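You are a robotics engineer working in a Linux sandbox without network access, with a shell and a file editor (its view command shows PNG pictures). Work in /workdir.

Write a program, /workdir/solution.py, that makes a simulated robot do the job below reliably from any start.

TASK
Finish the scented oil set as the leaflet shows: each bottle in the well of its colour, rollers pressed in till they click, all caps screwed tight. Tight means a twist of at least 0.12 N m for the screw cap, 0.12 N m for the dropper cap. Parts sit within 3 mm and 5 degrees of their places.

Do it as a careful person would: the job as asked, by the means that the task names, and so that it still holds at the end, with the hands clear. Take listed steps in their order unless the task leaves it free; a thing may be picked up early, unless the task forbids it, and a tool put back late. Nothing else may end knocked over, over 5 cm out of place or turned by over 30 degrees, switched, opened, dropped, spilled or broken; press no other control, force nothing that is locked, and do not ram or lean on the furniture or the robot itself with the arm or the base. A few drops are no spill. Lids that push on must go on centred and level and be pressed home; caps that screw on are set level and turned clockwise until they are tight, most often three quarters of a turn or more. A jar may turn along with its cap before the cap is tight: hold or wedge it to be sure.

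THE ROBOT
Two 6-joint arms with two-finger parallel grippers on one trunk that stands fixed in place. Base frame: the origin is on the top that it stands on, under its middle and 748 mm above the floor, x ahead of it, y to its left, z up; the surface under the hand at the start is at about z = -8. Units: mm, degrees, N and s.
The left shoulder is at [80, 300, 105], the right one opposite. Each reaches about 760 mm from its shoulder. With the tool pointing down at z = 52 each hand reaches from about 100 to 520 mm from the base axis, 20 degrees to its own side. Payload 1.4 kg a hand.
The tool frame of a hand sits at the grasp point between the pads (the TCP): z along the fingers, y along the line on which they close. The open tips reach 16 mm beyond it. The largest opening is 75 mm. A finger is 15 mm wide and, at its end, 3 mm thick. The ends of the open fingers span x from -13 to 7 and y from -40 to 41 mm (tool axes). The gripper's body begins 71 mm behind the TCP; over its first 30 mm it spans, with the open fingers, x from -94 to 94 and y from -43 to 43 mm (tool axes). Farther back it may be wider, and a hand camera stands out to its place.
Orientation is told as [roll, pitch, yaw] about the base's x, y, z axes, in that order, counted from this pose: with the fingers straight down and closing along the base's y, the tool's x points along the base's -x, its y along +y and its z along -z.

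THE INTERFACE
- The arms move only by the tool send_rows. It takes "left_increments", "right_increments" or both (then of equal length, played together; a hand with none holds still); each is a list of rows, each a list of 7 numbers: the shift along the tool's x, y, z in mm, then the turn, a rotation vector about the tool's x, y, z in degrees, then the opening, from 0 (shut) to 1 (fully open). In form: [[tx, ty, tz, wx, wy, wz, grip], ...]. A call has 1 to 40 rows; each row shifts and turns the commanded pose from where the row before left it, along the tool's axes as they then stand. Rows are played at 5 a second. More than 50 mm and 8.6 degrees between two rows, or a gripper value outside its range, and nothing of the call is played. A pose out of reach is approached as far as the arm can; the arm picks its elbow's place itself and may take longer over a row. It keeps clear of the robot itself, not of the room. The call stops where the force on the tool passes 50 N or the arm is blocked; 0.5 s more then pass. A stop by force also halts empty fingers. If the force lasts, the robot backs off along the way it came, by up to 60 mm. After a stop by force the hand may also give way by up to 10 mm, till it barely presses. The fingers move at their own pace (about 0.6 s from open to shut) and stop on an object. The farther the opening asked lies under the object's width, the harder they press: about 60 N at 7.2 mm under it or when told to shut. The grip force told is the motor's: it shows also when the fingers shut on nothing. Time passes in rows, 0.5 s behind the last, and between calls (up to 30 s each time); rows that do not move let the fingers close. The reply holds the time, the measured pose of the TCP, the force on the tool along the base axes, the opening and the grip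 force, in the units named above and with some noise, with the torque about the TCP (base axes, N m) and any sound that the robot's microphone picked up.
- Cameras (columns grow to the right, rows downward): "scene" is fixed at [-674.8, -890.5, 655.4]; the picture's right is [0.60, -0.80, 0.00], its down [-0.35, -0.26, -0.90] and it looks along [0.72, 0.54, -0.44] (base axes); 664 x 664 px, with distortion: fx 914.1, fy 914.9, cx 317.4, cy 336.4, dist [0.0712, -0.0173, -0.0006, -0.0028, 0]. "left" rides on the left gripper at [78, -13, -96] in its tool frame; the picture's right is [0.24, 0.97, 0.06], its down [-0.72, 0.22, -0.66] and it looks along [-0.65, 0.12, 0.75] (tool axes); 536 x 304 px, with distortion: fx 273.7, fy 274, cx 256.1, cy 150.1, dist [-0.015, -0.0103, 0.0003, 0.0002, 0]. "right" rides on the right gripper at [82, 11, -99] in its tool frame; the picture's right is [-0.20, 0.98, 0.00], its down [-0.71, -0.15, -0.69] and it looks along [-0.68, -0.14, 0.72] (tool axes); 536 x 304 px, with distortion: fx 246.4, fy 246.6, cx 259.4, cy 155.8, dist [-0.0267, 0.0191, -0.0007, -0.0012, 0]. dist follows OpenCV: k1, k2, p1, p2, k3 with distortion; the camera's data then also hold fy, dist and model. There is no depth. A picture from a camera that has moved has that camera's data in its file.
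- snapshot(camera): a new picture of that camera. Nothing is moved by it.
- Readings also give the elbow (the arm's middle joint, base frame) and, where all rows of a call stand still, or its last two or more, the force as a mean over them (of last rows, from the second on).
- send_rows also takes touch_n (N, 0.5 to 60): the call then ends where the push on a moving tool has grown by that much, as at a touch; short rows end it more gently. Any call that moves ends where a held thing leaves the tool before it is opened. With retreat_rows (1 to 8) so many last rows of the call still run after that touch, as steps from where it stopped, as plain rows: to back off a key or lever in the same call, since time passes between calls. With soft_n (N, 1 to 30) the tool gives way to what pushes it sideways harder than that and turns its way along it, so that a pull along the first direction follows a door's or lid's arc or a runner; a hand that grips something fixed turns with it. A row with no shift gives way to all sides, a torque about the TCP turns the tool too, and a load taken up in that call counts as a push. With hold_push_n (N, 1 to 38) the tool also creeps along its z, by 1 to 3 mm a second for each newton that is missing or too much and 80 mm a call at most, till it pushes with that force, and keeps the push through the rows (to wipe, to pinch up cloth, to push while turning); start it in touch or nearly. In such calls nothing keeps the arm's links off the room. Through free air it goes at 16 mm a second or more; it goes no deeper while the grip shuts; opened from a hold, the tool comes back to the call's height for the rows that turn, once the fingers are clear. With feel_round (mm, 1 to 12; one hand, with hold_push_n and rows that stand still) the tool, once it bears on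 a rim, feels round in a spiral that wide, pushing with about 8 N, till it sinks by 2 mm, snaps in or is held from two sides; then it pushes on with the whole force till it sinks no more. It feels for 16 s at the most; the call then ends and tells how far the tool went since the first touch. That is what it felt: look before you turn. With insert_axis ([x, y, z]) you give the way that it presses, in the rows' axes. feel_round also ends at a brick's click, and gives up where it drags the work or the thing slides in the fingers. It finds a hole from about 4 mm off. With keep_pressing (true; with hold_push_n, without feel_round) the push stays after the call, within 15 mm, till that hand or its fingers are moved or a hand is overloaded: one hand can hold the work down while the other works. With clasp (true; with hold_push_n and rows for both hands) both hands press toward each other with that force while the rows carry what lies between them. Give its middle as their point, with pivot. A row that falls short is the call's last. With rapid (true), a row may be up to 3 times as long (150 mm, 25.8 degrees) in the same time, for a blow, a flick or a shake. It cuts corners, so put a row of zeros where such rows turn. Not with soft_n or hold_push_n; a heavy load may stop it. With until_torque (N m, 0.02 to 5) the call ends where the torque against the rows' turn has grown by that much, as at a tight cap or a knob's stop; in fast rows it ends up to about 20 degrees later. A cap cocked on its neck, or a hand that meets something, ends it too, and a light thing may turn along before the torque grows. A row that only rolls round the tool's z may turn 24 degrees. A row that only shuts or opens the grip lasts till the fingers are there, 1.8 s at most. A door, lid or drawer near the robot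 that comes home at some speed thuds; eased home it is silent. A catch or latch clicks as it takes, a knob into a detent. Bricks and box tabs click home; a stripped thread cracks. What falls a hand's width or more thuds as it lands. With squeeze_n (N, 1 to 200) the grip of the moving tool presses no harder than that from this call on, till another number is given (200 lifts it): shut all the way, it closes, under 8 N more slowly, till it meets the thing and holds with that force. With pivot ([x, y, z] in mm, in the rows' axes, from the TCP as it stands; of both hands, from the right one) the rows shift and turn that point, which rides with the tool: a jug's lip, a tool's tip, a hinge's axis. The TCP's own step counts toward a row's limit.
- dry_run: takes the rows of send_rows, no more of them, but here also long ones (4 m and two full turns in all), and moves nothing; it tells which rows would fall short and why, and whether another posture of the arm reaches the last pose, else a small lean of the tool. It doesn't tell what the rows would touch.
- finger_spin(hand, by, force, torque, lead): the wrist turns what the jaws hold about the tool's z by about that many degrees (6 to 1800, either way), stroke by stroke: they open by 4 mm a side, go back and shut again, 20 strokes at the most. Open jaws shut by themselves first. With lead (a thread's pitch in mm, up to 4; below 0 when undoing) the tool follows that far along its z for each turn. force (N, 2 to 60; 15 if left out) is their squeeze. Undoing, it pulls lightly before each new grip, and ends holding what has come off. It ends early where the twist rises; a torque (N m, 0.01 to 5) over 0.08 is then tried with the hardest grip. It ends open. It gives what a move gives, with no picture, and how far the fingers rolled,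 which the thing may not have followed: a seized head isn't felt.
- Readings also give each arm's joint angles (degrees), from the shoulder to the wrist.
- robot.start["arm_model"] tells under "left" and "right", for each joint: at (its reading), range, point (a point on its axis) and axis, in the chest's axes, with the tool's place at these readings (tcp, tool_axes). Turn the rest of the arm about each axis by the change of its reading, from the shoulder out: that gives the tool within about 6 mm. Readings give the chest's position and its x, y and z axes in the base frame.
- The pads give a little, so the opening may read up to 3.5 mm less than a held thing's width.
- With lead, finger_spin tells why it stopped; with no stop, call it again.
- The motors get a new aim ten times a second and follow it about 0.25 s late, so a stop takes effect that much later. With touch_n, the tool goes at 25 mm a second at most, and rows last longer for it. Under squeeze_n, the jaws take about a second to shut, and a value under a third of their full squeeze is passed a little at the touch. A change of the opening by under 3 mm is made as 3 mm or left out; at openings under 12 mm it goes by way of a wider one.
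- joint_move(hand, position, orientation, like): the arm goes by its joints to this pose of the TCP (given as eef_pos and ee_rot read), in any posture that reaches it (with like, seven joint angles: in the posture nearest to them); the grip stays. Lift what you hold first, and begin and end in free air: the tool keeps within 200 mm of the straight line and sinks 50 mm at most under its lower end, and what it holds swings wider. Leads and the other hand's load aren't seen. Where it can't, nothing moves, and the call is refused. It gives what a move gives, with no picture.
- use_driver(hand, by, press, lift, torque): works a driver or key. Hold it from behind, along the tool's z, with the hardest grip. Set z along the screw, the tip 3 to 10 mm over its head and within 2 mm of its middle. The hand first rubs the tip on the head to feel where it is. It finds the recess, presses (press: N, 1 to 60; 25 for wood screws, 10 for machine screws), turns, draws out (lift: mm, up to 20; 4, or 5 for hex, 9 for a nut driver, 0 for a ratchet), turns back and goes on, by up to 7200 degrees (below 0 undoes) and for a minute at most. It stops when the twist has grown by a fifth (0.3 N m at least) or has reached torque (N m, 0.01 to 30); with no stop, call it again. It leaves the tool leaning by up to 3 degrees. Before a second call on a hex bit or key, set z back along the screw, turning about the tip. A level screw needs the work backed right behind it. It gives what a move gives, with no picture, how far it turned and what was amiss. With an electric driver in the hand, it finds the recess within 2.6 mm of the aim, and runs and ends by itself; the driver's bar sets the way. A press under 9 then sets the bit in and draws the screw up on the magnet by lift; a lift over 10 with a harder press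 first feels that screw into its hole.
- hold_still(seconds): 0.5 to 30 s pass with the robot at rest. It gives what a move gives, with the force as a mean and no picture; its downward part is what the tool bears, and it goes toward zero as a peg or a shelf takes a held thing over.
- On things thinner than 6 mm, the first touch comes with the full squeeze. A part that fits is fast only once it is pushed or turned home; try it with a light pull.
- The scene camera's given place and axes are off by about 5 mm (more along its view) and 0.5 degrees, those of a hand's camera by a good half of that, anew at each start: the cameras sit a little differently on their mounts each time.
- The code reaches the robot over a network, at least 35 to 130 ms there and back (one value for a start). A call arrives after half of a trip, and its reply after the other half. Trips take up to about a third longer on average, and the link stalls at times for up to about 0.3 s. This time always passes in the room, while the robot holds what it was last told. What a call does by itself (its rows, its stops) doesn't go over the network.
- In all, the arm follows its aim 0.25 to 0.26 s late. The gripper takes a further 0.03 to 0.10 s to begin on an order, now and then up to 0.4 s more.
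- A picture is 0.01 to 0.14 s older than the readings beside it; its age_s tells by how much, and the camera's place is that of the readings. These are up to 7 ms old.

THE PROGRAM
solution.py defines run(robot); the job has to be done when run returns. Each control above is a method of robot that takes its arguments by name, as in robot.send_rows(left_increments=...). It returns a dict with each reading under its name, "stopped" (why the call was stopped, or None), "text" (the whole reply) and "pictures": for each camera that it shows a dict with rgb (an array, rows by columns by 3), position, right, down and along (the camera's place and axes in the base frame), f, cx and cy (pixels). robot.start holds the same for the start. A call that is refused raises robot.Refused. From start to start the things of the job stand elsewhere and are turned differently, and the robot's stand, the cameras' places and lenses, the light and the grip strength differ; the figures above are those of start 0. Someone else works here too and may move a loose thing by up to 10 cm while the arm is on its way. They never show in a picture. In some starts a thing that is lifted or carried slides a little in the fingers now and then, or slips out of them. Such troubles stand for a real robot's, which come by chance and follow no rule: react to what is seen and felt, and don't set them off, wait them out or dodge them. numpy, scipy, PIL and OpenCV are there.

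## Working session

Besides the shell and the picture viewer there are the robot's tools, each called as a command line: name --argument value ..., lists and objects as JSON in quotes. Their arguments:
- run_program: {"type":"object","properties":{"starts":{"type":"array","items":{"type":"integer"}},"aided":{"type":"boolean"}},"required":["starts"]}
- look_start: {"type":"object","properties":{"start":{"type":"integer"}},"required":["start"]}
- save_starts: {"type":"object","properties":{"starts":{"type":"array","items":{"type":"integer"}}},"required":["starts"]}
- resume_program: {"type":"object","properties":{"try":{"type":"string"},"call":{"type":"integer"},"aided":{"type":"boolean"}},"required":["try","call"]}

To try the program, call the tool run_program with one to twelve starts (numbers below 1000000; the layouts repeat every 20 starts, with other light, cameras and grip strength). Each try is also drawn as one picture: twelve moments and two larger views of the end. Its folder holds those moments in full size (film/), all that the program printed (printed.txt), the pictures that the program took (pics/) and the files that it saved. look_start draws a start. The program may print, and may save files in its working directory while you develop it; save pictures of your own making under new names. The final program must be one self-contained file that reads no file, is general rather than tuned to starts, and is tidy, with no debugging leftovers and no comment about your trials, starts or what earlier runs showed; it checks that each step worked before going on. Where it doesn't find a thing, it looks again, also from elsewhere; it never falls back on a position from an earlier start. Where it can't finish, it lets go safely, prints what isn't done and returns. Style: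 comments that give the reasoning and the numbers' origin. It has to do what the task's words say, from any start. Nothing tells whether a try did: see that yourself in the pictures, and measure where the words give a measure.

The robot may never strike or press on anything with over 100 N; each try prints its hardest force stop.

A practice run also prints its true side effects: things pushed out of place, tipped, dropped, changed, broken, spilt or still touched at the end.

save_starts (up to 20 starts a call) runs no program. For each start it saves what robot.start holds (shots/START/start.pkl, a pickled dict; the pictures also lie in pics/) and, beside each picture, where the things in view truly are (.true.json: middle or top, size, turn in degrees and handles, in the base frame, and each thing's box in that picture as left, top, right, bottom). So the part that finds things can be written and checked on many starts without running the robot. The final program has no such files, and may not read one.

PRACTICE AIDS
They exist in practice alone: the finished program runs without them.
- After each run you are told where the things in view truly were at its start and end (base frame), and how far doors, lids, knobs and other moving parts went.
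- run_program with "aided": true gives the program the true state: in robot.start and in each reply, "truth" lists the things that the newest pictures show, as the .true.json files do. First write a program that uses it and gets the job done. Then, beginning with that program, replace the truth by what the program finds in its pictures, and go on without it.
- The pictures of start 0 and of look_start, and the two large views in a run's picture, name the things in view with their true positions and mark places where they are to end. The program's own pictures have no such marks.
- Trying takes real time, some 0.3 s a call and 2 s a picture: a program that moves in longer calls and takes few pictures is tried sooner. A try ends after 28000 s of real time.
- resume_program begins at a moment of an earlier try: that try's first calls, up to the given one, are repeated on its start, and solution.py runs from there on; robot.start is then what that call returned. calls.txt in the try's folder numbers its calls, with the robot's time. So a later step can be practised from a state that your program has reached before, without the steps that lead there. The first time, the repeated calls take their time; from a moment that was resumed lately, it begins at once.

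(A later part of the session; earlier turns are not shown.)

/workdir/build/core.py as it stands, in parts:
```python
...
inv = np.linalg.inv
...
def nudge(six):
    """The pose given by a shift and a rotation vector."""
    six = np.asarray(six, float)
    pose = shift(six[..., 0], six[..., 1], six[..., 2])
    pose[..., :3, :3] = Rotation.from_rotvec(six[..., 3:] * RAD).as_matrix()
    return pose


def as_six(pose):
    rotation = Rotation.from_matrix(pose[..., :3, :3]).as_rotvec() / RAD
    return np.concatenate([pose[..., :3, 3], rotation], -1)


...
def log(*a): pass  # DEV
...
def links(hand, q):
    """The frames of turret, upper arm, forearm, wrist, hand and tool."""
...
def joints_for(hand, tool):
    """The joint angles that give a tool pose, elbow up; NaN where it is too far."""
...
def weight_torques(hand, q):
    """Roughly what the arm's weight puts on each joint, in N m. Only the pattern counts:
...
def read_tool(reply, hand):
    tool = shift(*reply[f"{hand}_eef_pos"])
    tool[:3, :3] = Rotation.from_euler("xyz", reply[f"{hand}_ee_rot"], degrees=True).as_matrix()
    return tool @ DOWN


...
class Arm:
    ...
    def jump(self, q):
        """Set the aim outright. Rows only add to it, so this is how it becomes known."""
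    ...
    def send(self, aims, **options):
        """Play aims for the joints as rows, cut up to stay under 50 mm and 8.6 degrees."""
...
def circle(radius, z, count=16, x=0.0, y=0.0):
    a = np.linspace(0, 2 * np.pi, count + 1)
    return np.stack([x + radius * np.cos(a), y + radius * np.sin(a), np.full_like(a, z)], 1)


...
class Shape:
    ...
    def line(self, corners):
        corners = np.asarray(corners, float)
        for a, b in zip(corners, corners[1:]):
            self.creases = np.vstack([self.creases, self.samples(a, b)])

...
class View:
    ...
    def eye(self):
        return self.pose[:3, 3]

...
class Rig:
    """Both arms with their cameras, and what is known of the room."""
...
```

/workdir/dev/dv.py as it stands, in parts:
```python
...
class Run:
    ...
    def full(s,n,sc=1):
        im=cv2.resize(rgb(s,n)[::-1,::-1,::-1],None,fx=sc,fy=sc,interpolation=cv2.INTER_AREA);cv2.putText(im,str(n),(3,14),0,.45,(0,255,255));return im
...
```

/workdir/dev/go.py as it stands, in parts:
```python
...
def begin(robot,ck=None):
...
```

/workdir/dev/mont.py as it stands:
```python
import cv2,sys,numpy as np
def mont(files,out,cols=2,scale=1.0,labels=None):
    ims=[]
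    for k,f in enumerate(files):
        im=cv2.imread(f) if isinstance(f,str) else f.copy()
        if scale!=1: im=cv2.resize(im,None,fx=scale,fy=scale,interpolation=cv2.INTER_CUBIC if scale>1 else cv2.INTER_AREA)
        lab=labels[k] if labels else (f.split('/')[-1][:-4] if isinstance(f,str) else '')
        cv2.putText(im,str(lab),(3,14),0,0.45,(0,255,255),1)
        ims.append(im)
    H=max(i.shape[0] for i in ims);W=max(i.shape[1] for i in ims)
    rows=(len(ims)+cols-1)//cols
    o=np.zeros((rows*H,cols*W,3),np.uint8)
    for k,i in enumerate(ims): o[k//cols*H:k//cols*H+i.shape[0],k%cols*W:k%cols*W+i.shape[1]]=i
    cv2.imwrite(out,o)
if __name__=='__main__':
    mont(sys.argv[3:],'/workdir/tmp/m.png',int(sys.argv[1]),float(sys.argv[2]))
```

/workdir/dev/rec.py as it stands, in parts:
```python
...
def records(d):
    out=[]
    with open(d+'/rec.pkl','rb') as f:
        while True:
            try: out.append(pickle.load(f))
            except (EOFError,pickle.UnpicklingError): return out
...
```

```bash
cd /workdir; cat >> dev/dv.py <<'E'
def aims(R,hand,cmd=None):
    """(n, aims of all rows, q after, reply, request) for each call that moves the hand."""
    out=[]
    for n,r in enumerate(R):
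        if not n or isinstance(r[2],str): continue
        if r[0]=='joint_move' and r[1]['hand']==hand: cmd=read_tool({hand+'_eef_pos':r[1]['position'],hand+'_ee_rot':r[1]['orientation']},hand)
        if hand+'_increments' in r[1]:
            A=[]
            for row in r[1][hand+'_increments']: cmd=cmd@nudge(row[:6]);A.append(joints_for(hand,cmd))
            out.append((n,np.array(A),joints_for(hand,read_tool(r[2],hand)),r[2],r[1]))
    return out
E
cat > tmp/b.py <<'E'
import sys;sys.path.insert(0,'dev')
from dv import *
R=records('runs/015_start3');A=aims(R,'left');f=lambda v:' '.join('%4d'%round(100*x) for x in v)
for p,a in zip(A,A[1:]):
    if 314<a[0]<344 or 378<a[0]: print(a[0],len(a[1]),'| lead',f(a[1][-1]-p[2]),'| moved',f(a[2]-p[2]),'| rest',f(a[1][-1]-a[2]),round(a[3]['t']-p[3]['t'],1))
E
python3 tmp/b.py
```

```text
315 1 | lead   -3   50  -20   -9   -4 -156 | moved   -3    6   -3   10    0 -130 | rest    0   44  -17  -19   -4  -27 1.1
316 1 | lead   -2  -17  -19  -12   -4   62 | moved    0   -2   -4    3    7   29 | rest   -2  -15  -15  -15  -11   33 0.8
317 1 | lead   -2  -16  -17  -13   -7   66 | moved   -2    1    1    0   -5   18 | rest    0  -18  -18  -13   -2   49 0.8
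318 1 | lead   -1  -17  -18  -13   -5  -43 | moved   -9   -1    1    0    0  -38 | rest    8  -16  -18  -14   -5   -5 0.7
319 1 | lead    2  -16  -18  -14   -5  119 | moved    0   -2    1   -1    3   87 | rest    2  -14  -19  -13   -8   31 0.8
320 1 | lead    2  -16  -18  -13   -6  -40 | moved   -2    0    0    0    2  -31 | rest    4  -15  -18  -13   -7   -9 0.8
321 1 | lead    3  -16  -18  -13  -65  -59 | moved   10    5    0   -8  -40  -19 | rest   -7  -20  -18   -5  -25  -39 0.8
322 1 | lead   -1   52  -18  -10   64   11 | moved   -6    3    3    1   34   -6 | rest    5   50  -21  -11   29   17 0.8
323 1 | lead    1   -6  -19  -11   -3   83 | moved   14   -1   -5   -1  -10   53 | rest  -13   -5  -14   -9    7   30 0.8
324 1 | lead   -4   63  -17  -10   70    4 | moved   -8   49    6   -4   34   -3 | rest    4   15  -23   -7   36    7 0.8
327 1 | lead   -1 -105  -19   -9    0    5 | moved    9   -1  -11   10    2    9 | rest  -10 -104   -9  -19   -2   -4 1.1
328 1 | lead   -4 -111  -16  -13   -1  -78 | moved    3  -17    0   -5    2  -34 | rest   -7  -94  -16   -7   -3  -44 0.8
329 1 | lead   -5  -37  -16  -11   -2  -54 | moved  -21    5   -4    2   -7  -30 | rest   16  -42  -12  -13    5  -24 0.8
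330 1 | lead    2  -39  -14  -12   62  117 | moved    7    0    0   -3   53   75 | rest   -5  -39  -14   -9    9   42 0.8
331 1 | lead    0  -39  -14  -11  -10  121 | moved   12   -5    5    2   -6   89 | rest  -13  -34  -20  -12   -3   32 0.7
332 1 | lead   -5  -37  -16  -11  -82 -155 | moved  -11    0    5   -6  -69 -127 | rest    6  -37  -21   -5  -12  -28 0.9
333 1 | lead   -1  -37  -18   -9    4  -51 | moved   -6    0    0    1   -1   -6 | rest    6  -37  -18  -10    6  -45 0.8
334 1 | lead    1  -37  -18   -9    5   58 | moved    3   -3    4   -5    8   32 | rest   -2  -34  -22   -5   -3   26 0.8
335 1 | lead    0  -36  -20   -8    2   42 | moved    0    0    0    0    0    0 | rest    0  -36  -20   -8    2   42 0.7
336 1 | lead    0  -36  -20   -8    2   51 | moved    4   -1    1   -3    6   23 | rest   -4  -35  -21   -5   -3   27 0.8
337 4 | lead   53 -205  282 -306   72  -73 | moved   34 -107  207 -223   55  -21 | rest   19  -98   76  -83   17  -52 1.4
338 3 | lead  -37   27  138 -159  -50  -62 | moved  -22    6   81  -79  -17  -32 | rest  -14   21   57  -80  -32  -30 1.1
339 3 | lead  -36   39  125 -166  -43   54 | moved  -10    8   58  -81  -15   12 | rest  -27   31   68  -85  -29   42 1.2
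340 3 | lead   29   45  118 -149   47   42 | moved   23   -3   79  -89   28    4 | rest    6   48   39  -60   19   38 1.2
341 3 | lead   29   64   95 -133  -47  -46 | moved   21   50   26  -49  -10   -2 | rest    8   15   69  -84  -37  -44 1.2
342 4 | lead  -48   36  129 -162    1   -2 | moved  -32   13   67  -80    0   -2 | rest  -16   23   61  -81    1   -1 1.4
343 3 | lead  -39   43  121 -161    1   41 | moved  -13    2   25  -40    4   -1 | rest  -26   41   96 -121   -3   42 1.1
379 1 | lead   -6  -37   11  -21    5   93 | moved    3   -1   -8   10    2   73 | rest  -10  -36   19  -31    3   20 0.8
380 1 | lead   -8   33   14  -25    4  -95 | moved   -5    7   -7    7    3  -76 | rest   -2   25   21  -32    1  -19 0.8
381 1 | lead   -6   36   17  -27  -59  -70 | moved    6   27   -2    7  -17  -24 | rest  -12    9   18  -34  -42  -46 0.8
384 3 | lead  -69 -108  193 -201  -95 -102 | moved  -27    1   28  -81  -52  -26 | rest  -42 -109  166 -120  -43  -76 1.4
385 4 | lead  -64 -104  201 -165  -43  -76 | moved  -17  -41   52  -43   -6   -6 | rest  -47  -63  149 -123  -37  -70 1.4
```

```bash
cd /workdir; cat > tmp/b.py <<'E'
import sys;sys.path.insert(0,'dev')
from dv import *
R=records('runs/015_start3')
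for n in range(327,337): r=R[n][2];print(n,r['left_eef_pos'],r['left_ee_rot'],r['left_joint angles'],r['right_eef_pos'],r['right_ee_rot'],r['right_joint angles'][:2])
print({k:v for k,v in R[325][2]['pictures']['left'].items() if k in('position','right','age_s')})
E
python3 tmp/b.py
```

```text
327 [340.6, 149.3, 77.0] [0.7, -14.6, -3.8] [28.6, 7.6, 0.0, 106.5, 52.8, 96.8, 24.1] [371.0, 60.9, 85.3] [59.3, -31.6, 42.9] [32.0, 45.8]
328 [340.9, 149.0, 77.9] [0.5, -14.8, -3.4] [28.5, 7.4, 0.0, 106.5, 52.8, 96.6, 24.3] [371.0, 60.9, 85.3] [59.3, -31.6, 42.9] [32.0, 45.8]
329 [340.5, 147.9, 77.8] [0.5, -14.8, -3.3] [28.7, 7.5, 0.0, 106.6, 52.7, 96.7, 24.7] [371.0, 60.9, 85.3] [59.3, -31.6, 42.9] [32.0, 45.8]
330 [340.1, 147.4, 77.8] [0.2, -14.6, -4.0] [28.7, 7.5, 0.0, 106.6, 52.7, 96.3, 24.0] [371.0, 60.9, 85.3] [59.3, -31.6, 42.9] [32.0, 45.8]
331 [340.3, 149.0, 77.8] [0.5, -14.6, -4.8] [28.5, 7.5, 0.0, 106.6, 52.7, 96.3, 23.1] [371.0, 60.9, 85.3] [59.3, -31.6, 42.9] [32.0, 45.8]
332 [340.9, 149.3, 77.6] [0.8, -14.9, -3.6] [28.6, 7.5, 0.0, 106.5, 52.7, 96.9, 24.3] [371.0, 60.9, 85.3] [59.3, -31.6, 42.9] [32.0, 45.8]
333 [340.7, 149.0, 77.6] [0.8, -14.9, -3.6] [28.6, 7.5, 0.0, 106.6, 52.8, 96.9, 24.3] [371.0, 60.9, 85.3] [59.3, -31.6, 42.9] [32.0, 45.8]
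334 [340.7, 149.2, 77.6] [0.8, -14.9, -3.9] [28.6, 7.5, 0.0, 106.6, 52.7, 96.9, 24.0] [371.0, 60.9, 85.3] [59.3, -31.6, 42.9] [32.0, 45.8]
335 [340.7, 149.2, 77.6] [0.8, -14.9, -3.9] [28.6, 7.5, 0.0, 106.6, 52.7, 96.9, 24.0] [371.0, 60.9, 85.3] [59.3, -31.6, 42.9] [32.0, 45.8]
336 [340.8, 149.4, 77.6] [0.8, -14.9, -4.1] [28.6, 7.5, 0.0, 106.6, 52.7, 96.9, 23.8] [371.0, 60.9, 85.3] [59.3, -31.6, 42.9] [32.0, 45.8]
{'position': array([237.6, 131.7, 146.5]), 'right': array([-0.2 ,  0.98, -0.04]), 'age_s': 0.05}
```

```bash
cd /workdir; cat > tmp/b.py <<'E'
import sys;sys.path.insert(0,'dev')
from dv import *
for d,h in (('015_start3','left'),('015_start10','left'),('015_start0','right')):
    R=records('runs/'+d);A=aims(R,h);low={int(l.split()[0]) for l in open(f'runs/{d}/log.txt') if 'lower' in l};rows=[]
    for p,a in zip(A,A[1:]):
        if a[0] in low or a[0]-1 in low: continue
        path=np.vstack([p[2],a[1]]);dq=np.diff(path,axis=0);last=dq[-2] if len(dq)>1 and abs(dq[-1]).max()<1e-3 else dq[-1]
        rows.append((a[1][-1]-a[2],a[2]-p[2],last,weight_torques(h,a[2]),a[2],np.zeros(6)+(abs(last).max()>2.5)))
    rest,mv,last,tau,q,fast=np.moveaxis(np.array(rows),1,0);print(d)
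    for j in range(6):
        m=(abs(mv[:,j])>.25)&(np.sign(mv[:,j])==np.sign(last[:,j]));s=np.sign(mv[m,j]);t=tau[m,j];y=rest[m,j];o=f' J{j+1} n={m.sum()} slow={int((1-fast[m,j]).sum())} tau {t.mean():.1f}~{t.std():.1f}'
        for cols in ([s,1+0*s],[s,t],[s,1+0*s,t,s*abs(t),s*fast[m,j]]):
            M=np.stack(cols,1);c=np.linalg.solve(M.T@M+1e-3*np.eye(len(cols)),M.T@y);o+=f' | {c} {np.std(y-M@c):.2f}'
        print(o)
E
python3 tmp/b.py
```

```text
015_start3
 J1 n=61 slow=5 tau 0.0~0.0 | [ 0.24 -0.05] 0.21 | [0.24 0.  ] 0.21 | [ 0.1  -0.05  0.    0.    0.15] 0.21
 J2 n=79 slow=24 tau 5.9~3.0 | [ 0.49 -0.09] 0.27 | [ 0.51 -0.02] 0.27 | [-0.   -0.06 -0.02  0.08  0.12] 0.19
 J3 n=74 slow=23 tau 5.7~0.3 | [ 0.49 -0.02] 0.32 | [ 0.49 -0.  ] 0.32 | [ 1.06  0.9  -0.16 -0.1   0.  ] 0.32
 J4 n=69 slow=22 tau 0.6~0.4 | [0.44 0.01] 0.27 | [0.44 0.03] 0.27 | [ 0.49 -0.05  0.08 -0.1   0.02] 0.27
 J5 n=72 slow=26 tau 0.0~0.2 | [ 0.3  -0.01] 0.17 | [ 0.28 -0.26] 0.16 | [ 0.21 -0.   -0.14  0.2   0.08] 0.16
 J6 n=122 slow=69 tau -0.0~0.0 | [ 0.32 -0.01] 0.19 | [0.32 0.  ] 0.19 | [ 0.3  -0.01  0.   -0.    0.04] 0.18
015_start10
 J1 n=65 slow=14 tau 0.0~0.0 | [ 0.22 -0.04] 0.39 | [0.22 0.  ] 0.39 | [ 0.06 -0.04  0.    0.    0.2 ] 0.38
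 J2 n=78 slow=30 tau 5.7~2.7 | [ 0.5  -0.32] 0.42 | [ 0.56 -0.06] 0.37 | [ 0.1   0.08 -0.08  0.06  0.2 ] 0.33
 J3 n=65 slow=27 tau 5.5~0.3 | [0.52 0.33] 0.51 | [0.51 0.06] 0.51 | [ 0.26  0.03  0.05  0.06 -0.11] 0.50
 J4 n=73 slow=28 tau 0.4~0.3 | [ 0.33 -0.12] 0.35 | [ 0.33 -0.13] 0.36 | [ 0.38 -0.14  0.11  0.19 -0.2 ] 0.34
 J5 n=61 slow=17 tau -0.0~0.2 | [0.33 0.04] 0.29 | [ 0.31 -0.29] 0.28 | [ 0.22  0.05 -0.14  0.35  0.05] 0.27
 J6 n=87 slow=42 tau -0.0~0.0 | [ 0.37 -0.05] 0.35 | [ 0.37 -0.  ] 0.35 | [ 0.34 -0.05 -0.   -0.    0.06] 0.35
015_start0
 J1 n=60 slow=4 tau 0.0~0.0 | [0.31 0.14] 0.33 | [0.31 0.  ] 0.33 | [0.15 0.13 0.   0.   0.18] 0.33
 J2 n=65 slow=10 tau 5.3~3.0 | [ 0.49 -0.09] 0.38 | [ 0.5  -0.01] 0.38 | [ 0.3  -0.11 -0.    0.04 -0.05] 0.36
 J3 n=58 slow=11 tau 5.4~0.5 | [ 0.58 -0.21] 0.64 | [ 0.58 -0.04] 0.64 | [ 1.54 -0.32  0.02 -0.11 -0.43] 0.62
 J4 n=68 slow=19 tau 0.5~0.5 | [0.43 0.23] 0.54 | [0.44 0.17] 0.55 | [ 0.46  0.32 -0.14  0.14 -0.18] 0.53
 J5 n=56 slow=10 tau -0.0~0.2 | [0.43 0.11] 0.23 | [ 0.38 -0.36] 0.22 | [ 0.3   0.1  -0.12  0.11  0.12] 0.22
 J6 n=75 slow=26 tau -0.0~0.0 | [0.33 0.15] 0.33 | [0.33 0.  ] 0.33 | [ 0.35  0.15  0.   -0.   -0.03] 0.33
```

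```bash
cd /workdir; cat > tmp/b.py <<'E'
import sys;sys.path.insert(0,'dev')
from dv import *
ims=[]
for d,h in (('015_start10','left'),('015_start3','left')):
    R=records('runs/'+d);A=aims(R,h);low={int(l.split()[0]) for l in open(f'runs/{d}/log.txt') if 'lower' in l};im=np.full((660,1500,3),255,np.uint8)
    for j in range(6): cv2.line(im,(0,55+110*j),(1500,55+110*j),(200,200,200))
    for i,(p,a) in enumerate(zip(A,A[1:])):
        x=int(i*1490/len(A))+5;mv=a[2]-p[2];rest=a[1][-1]-a[2];big=abs(mv).max()>12
        if big: cv2.line(im,(x,0),(x,660),(235,235,235),3)
        if a[0] in low: cv2.line(im,(x,0),(x,660),(200,255,200),3)
        for j in range(6): cv2.circle(im,(x,int(55+110*j-38*rest[j])),2,(0,0,255) if mv[j]>.2 else (255,0,0) if mv[j]<-.2 else (150,150,150),-1)
    ims.append(im)
mont(ims,'tmp/m.png',1,1)
E
python3 tmp/b.py
```

```text
(no output)
```

View /workdir/tmp/m.png

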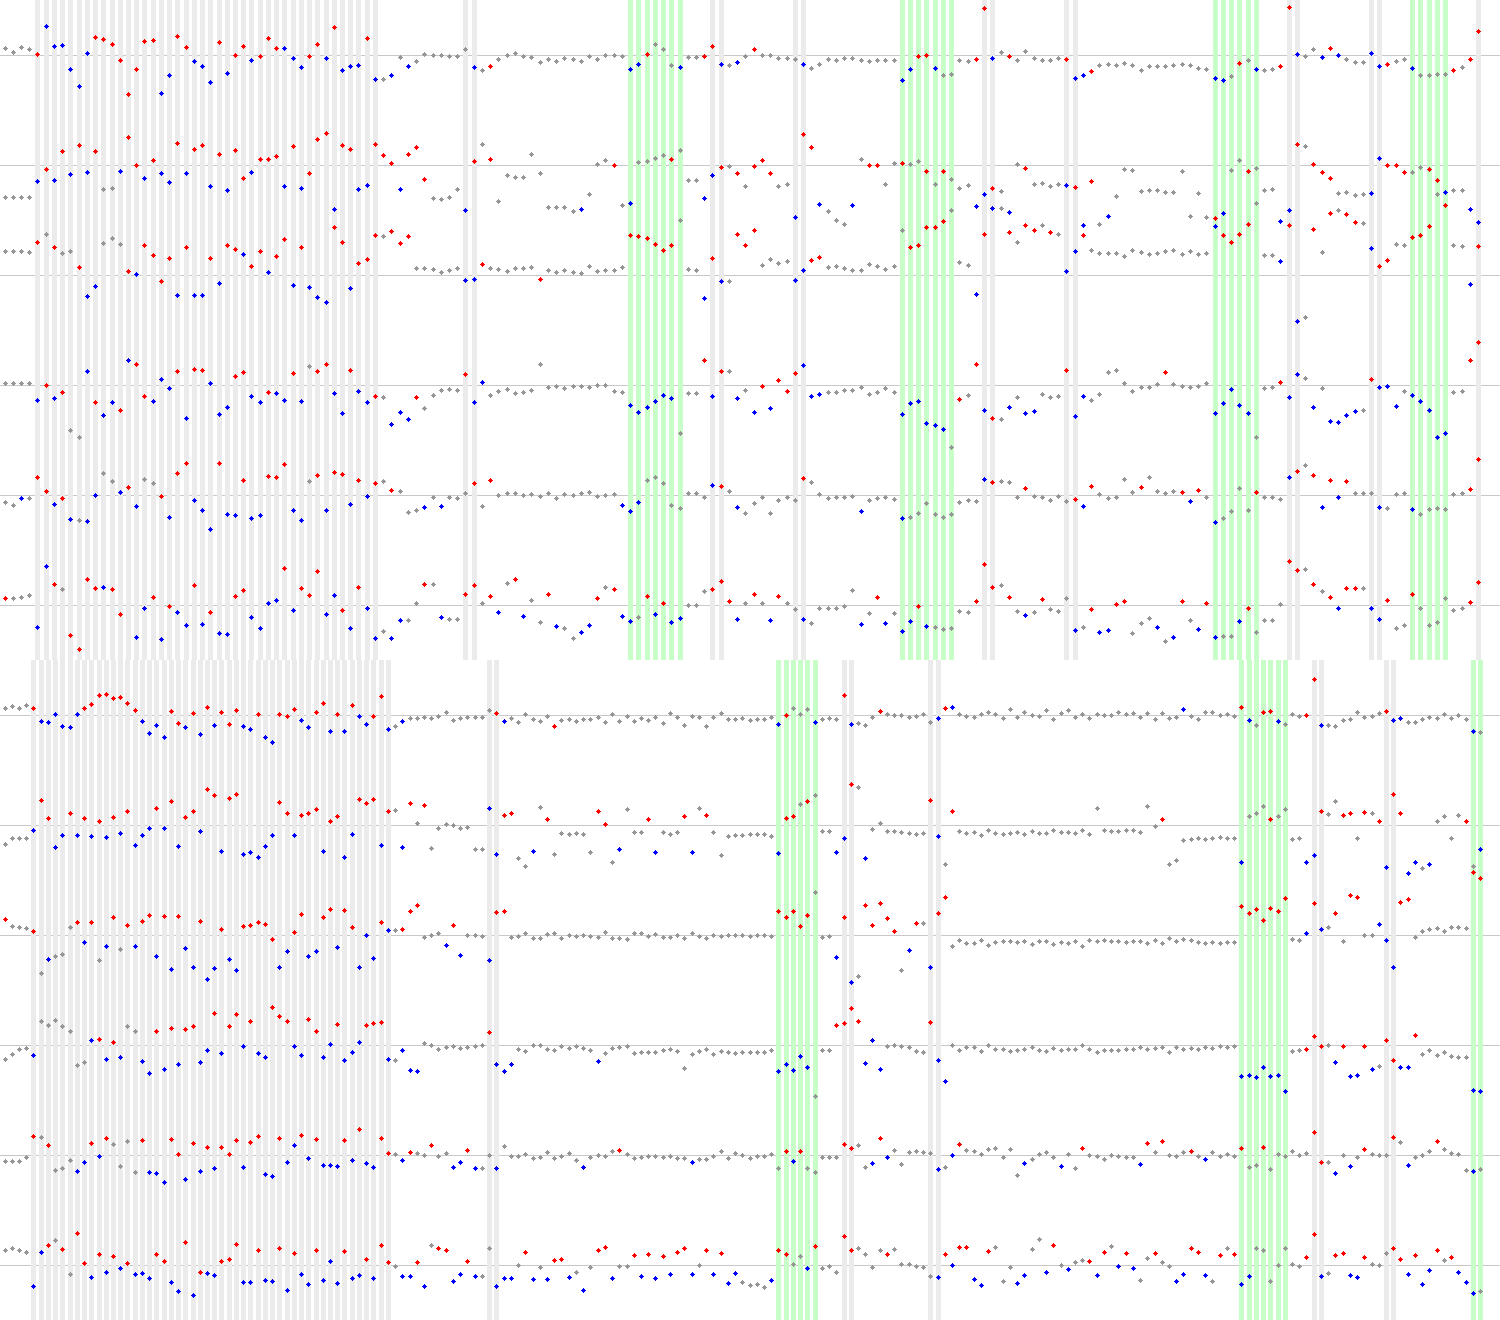

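```bash
cd /workdir; cp solution.py tmp/s_bottles.py; cat > solution.py <<'E'
import sys;sys.path[:0]=['/workdir/build','/workdir/dev']
from go import *
def run(robot):
    r=begin(robot);rig=Rig(r);a=rig.arms['right'];q0=np.array([0,-5,95,55,85,0.]);a.jump(q0);d=np.array([1,1,-1,1,1,1.])
    for step,n,extra,opt in ((.3,50,0,{}),(-.06,60,0,{}),(-.3,30,3,{}),(.3,30,0,dict(touch_n=20)),(-.3,30,0,dict(soft_n=30)),(.015,40,0,{})):
        a.send([a.aim+2*d*np.sign(step)])
        for k in range(n): a.send([a.aim+step*d]*(1+extra),**opt)
E
```

```text
(no output)
```

run_program --starts '[10]' --aided true

```text
start 10: the program ran to its end; ended at 208 s after 247 calls; force stops 0; side effects: none; picture: runs/016_start10/film.png
truly, at the start (base frame, mm): lavender oil bottle middle [255.0, 235.0, 27.0], turned 10.0 degrees; rose oil bottle middle [319.0, 339.0, 27.0], turned 52.0 degrees; mint oil bottle middle [399.0, 252.0, 27.0], turned 139.0 degrees; marigold oil bottle middle [455.0, 400.0, 28.0], turned -13.0 degrees; roller insert middle [247.0, -318.0, 1.0], turned 64.0 degrees; screw cap middle [282.0, -129.0, 5.0], turned -19.0 degrees; roller insert middle [273.0, -78.0, 1.0], turned -137.0 degrees; screw cap middle [206.0, 87.0, 5.0], turned -159.0 degrees; roller insert middle [224.0, -81.0, 1.0], turned 156.0 degrees; screw cap middle [453.0, -19.0, 5.0], turned -117.0 degrees; dropper cap middle [427.0, -319.0, 6.0], turned -45.0 degrees; leaflet middle [618.0, 139.0, 131.0], turned -86.0 degrees; lavender jar middle [618.0, -433.0, 57.0], turned -55.0 degrees; mint jar middle [703.0, -341.0, 68.0], turned -145.0 degrees; camomile jar middle [672.0, 576.0, 68.0], turned -111.0 degrees
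truly, at the end (base frame, mm): lavender oil bottle middle [255.0, 235.0, 27.0], turned 10.0 degrees; rose oil bottle middle [319.0, 339.0, 27.0], turned 52.0 degrees; mint oil bottle middle [399.0, 252.0, 27.0], turned 139.0 degrees; marigold oil bottle middle [455.0, 400.0, 28.0], turned -13.0 degrees; roller insert middle [247.0, -318.0, 1.0], turned 64.0 degrees; screw cap middle [282.0, -129.0, 5.0], turned -19.0 degrees; roller insert middle [273.0, -78.0, 1.0], turned -137.0 degrees; screw cap middle [206.0, 87.0, 5.0], turned -159.0 degrees; roller insert middle [224.0, -81.0, 1.0], turned 156.0 degrees; screw cap middle [453.0, -19.0, 5.0], turned -117.0 degrees; dropper cap middle [427.0, -319.0, 6.0], turned -45.0 degrees; leaflet middle [618.0, 139.0, 131.0], turned -86.0 degrees; lavender jar middle [618.0, -433.0, 57.0], turned -55.0 degrees; mint jar middle [703.0, -341.0, 68.0], turned -145.0 degrees; camomile jar middle [672.0, 576.0, 68.0], turned -111.0 degrees
```

```bash
cd /workdir; cat > tmp/b.py <<'E'
import sys;sys.path.insert(0,'dev')
from dv import *
R=records(sorted(glob.glob('runs/*_start10'))[-1]);A=aims(R,'right');im=np.full((840,1500,3),255,np.uint8)
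for j in range(6): cv2.line(im,(0,70+140*j),(1500,70+140*j),(200,200,200))
for i,(p,a) in enumerate(zip(A,A[1:])):
    x=int(i*1490/len(A))+5;rest=a[1][-1]-a[2]
    if abs(a[1][-1]-p[1][-1]).max()>1: cv2.line(im,(x,0),(x,840),(215,215,215),2)
    for j in range(6): cv2.circle(im,(x,int(70+140*j-55*rest[j])),2,[(0,0,255),(255,0,0)][j%2],-1)
cv2.imwrite('tmp/m.png',im)
E
python3 tmp/b.py
```

```text
(no output)
```

View /workdir/tmp/m.png

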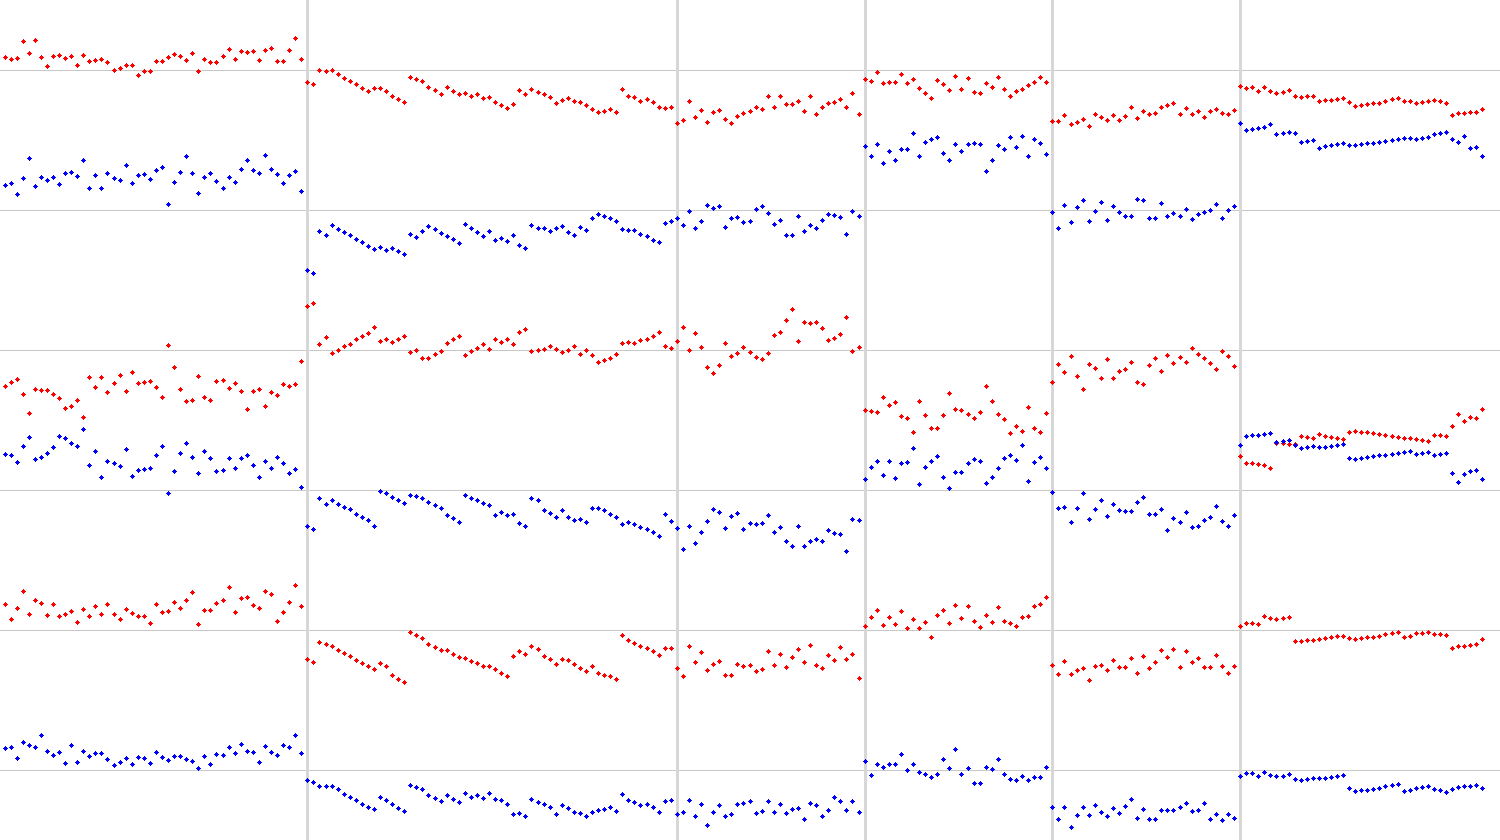

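```bash
cd /workdir; cat > tmp/b.py <<'E'
import sys;sys.path.insert(0,'dev')
from dv import *
R=records('runs/016_start10');A=aims(R,'right');im=np.full((840,1500,3),255,np.uint8)
for j in range(6): cv2.line(im,(0,70+140*j),(1500,70+140*j),(200,200,200))
E=[]
for i,(p,a) in enumerate(zip(A,A[1:])):
    x=int(i*1490/len(A))+5;T,M=links('right',a[1][-1])[-1],links('right',a[2])[-1];rest=np.append((T-M)[:3,3]*[10,10,7],as_six(T@inv(M))[3:]*50);E.append(rest/[10,10,7,50,50,50])
    if abs(a[1][-1]-p[1][-1]).max()>1: cv2.line(im,(x,0),(x,840),(215,215,215),2)
    for j in range(6): cv2.circle(im,(x,int(70+140*j-rest[j])),2,[(0,0,255),(255,0,0)][j%2],-1)
cv2.imwrite('tmp/m.png',im);E=np.array(E)
for a,b in((2,50),(54,110),(114,141),(145,172),(176,203)): print(np.diff(E[a:b],axis=0).std(0),(E[a+4:b]-E[a:b-4]).std(0))
E
python3 tmp/b.py
```

```text
[0.5  0.6  0.58 0.19 0.24 0.14] [0.71 0.66 0.78 0.19 0.22 0.15]
[0.37 0.37 0.29 0.15 0.14 0.09] [0.73 0.52 0.47 0.26 0.22 0.13]
[0.47 0.58 0.53 0.13 0.18 0.14] [0.75 0.69 0.64 0.16 0.18 0.15]
[0.42 0.56 0.59 0.13 0.26 0.15] [0.6  0.75 0.56 0.13 0.2  0.18]
[0.39 0.34 0.33 0.14 0.17 0.14] [0.32 0.45 0.32 0.13 0.16 0.17]
```

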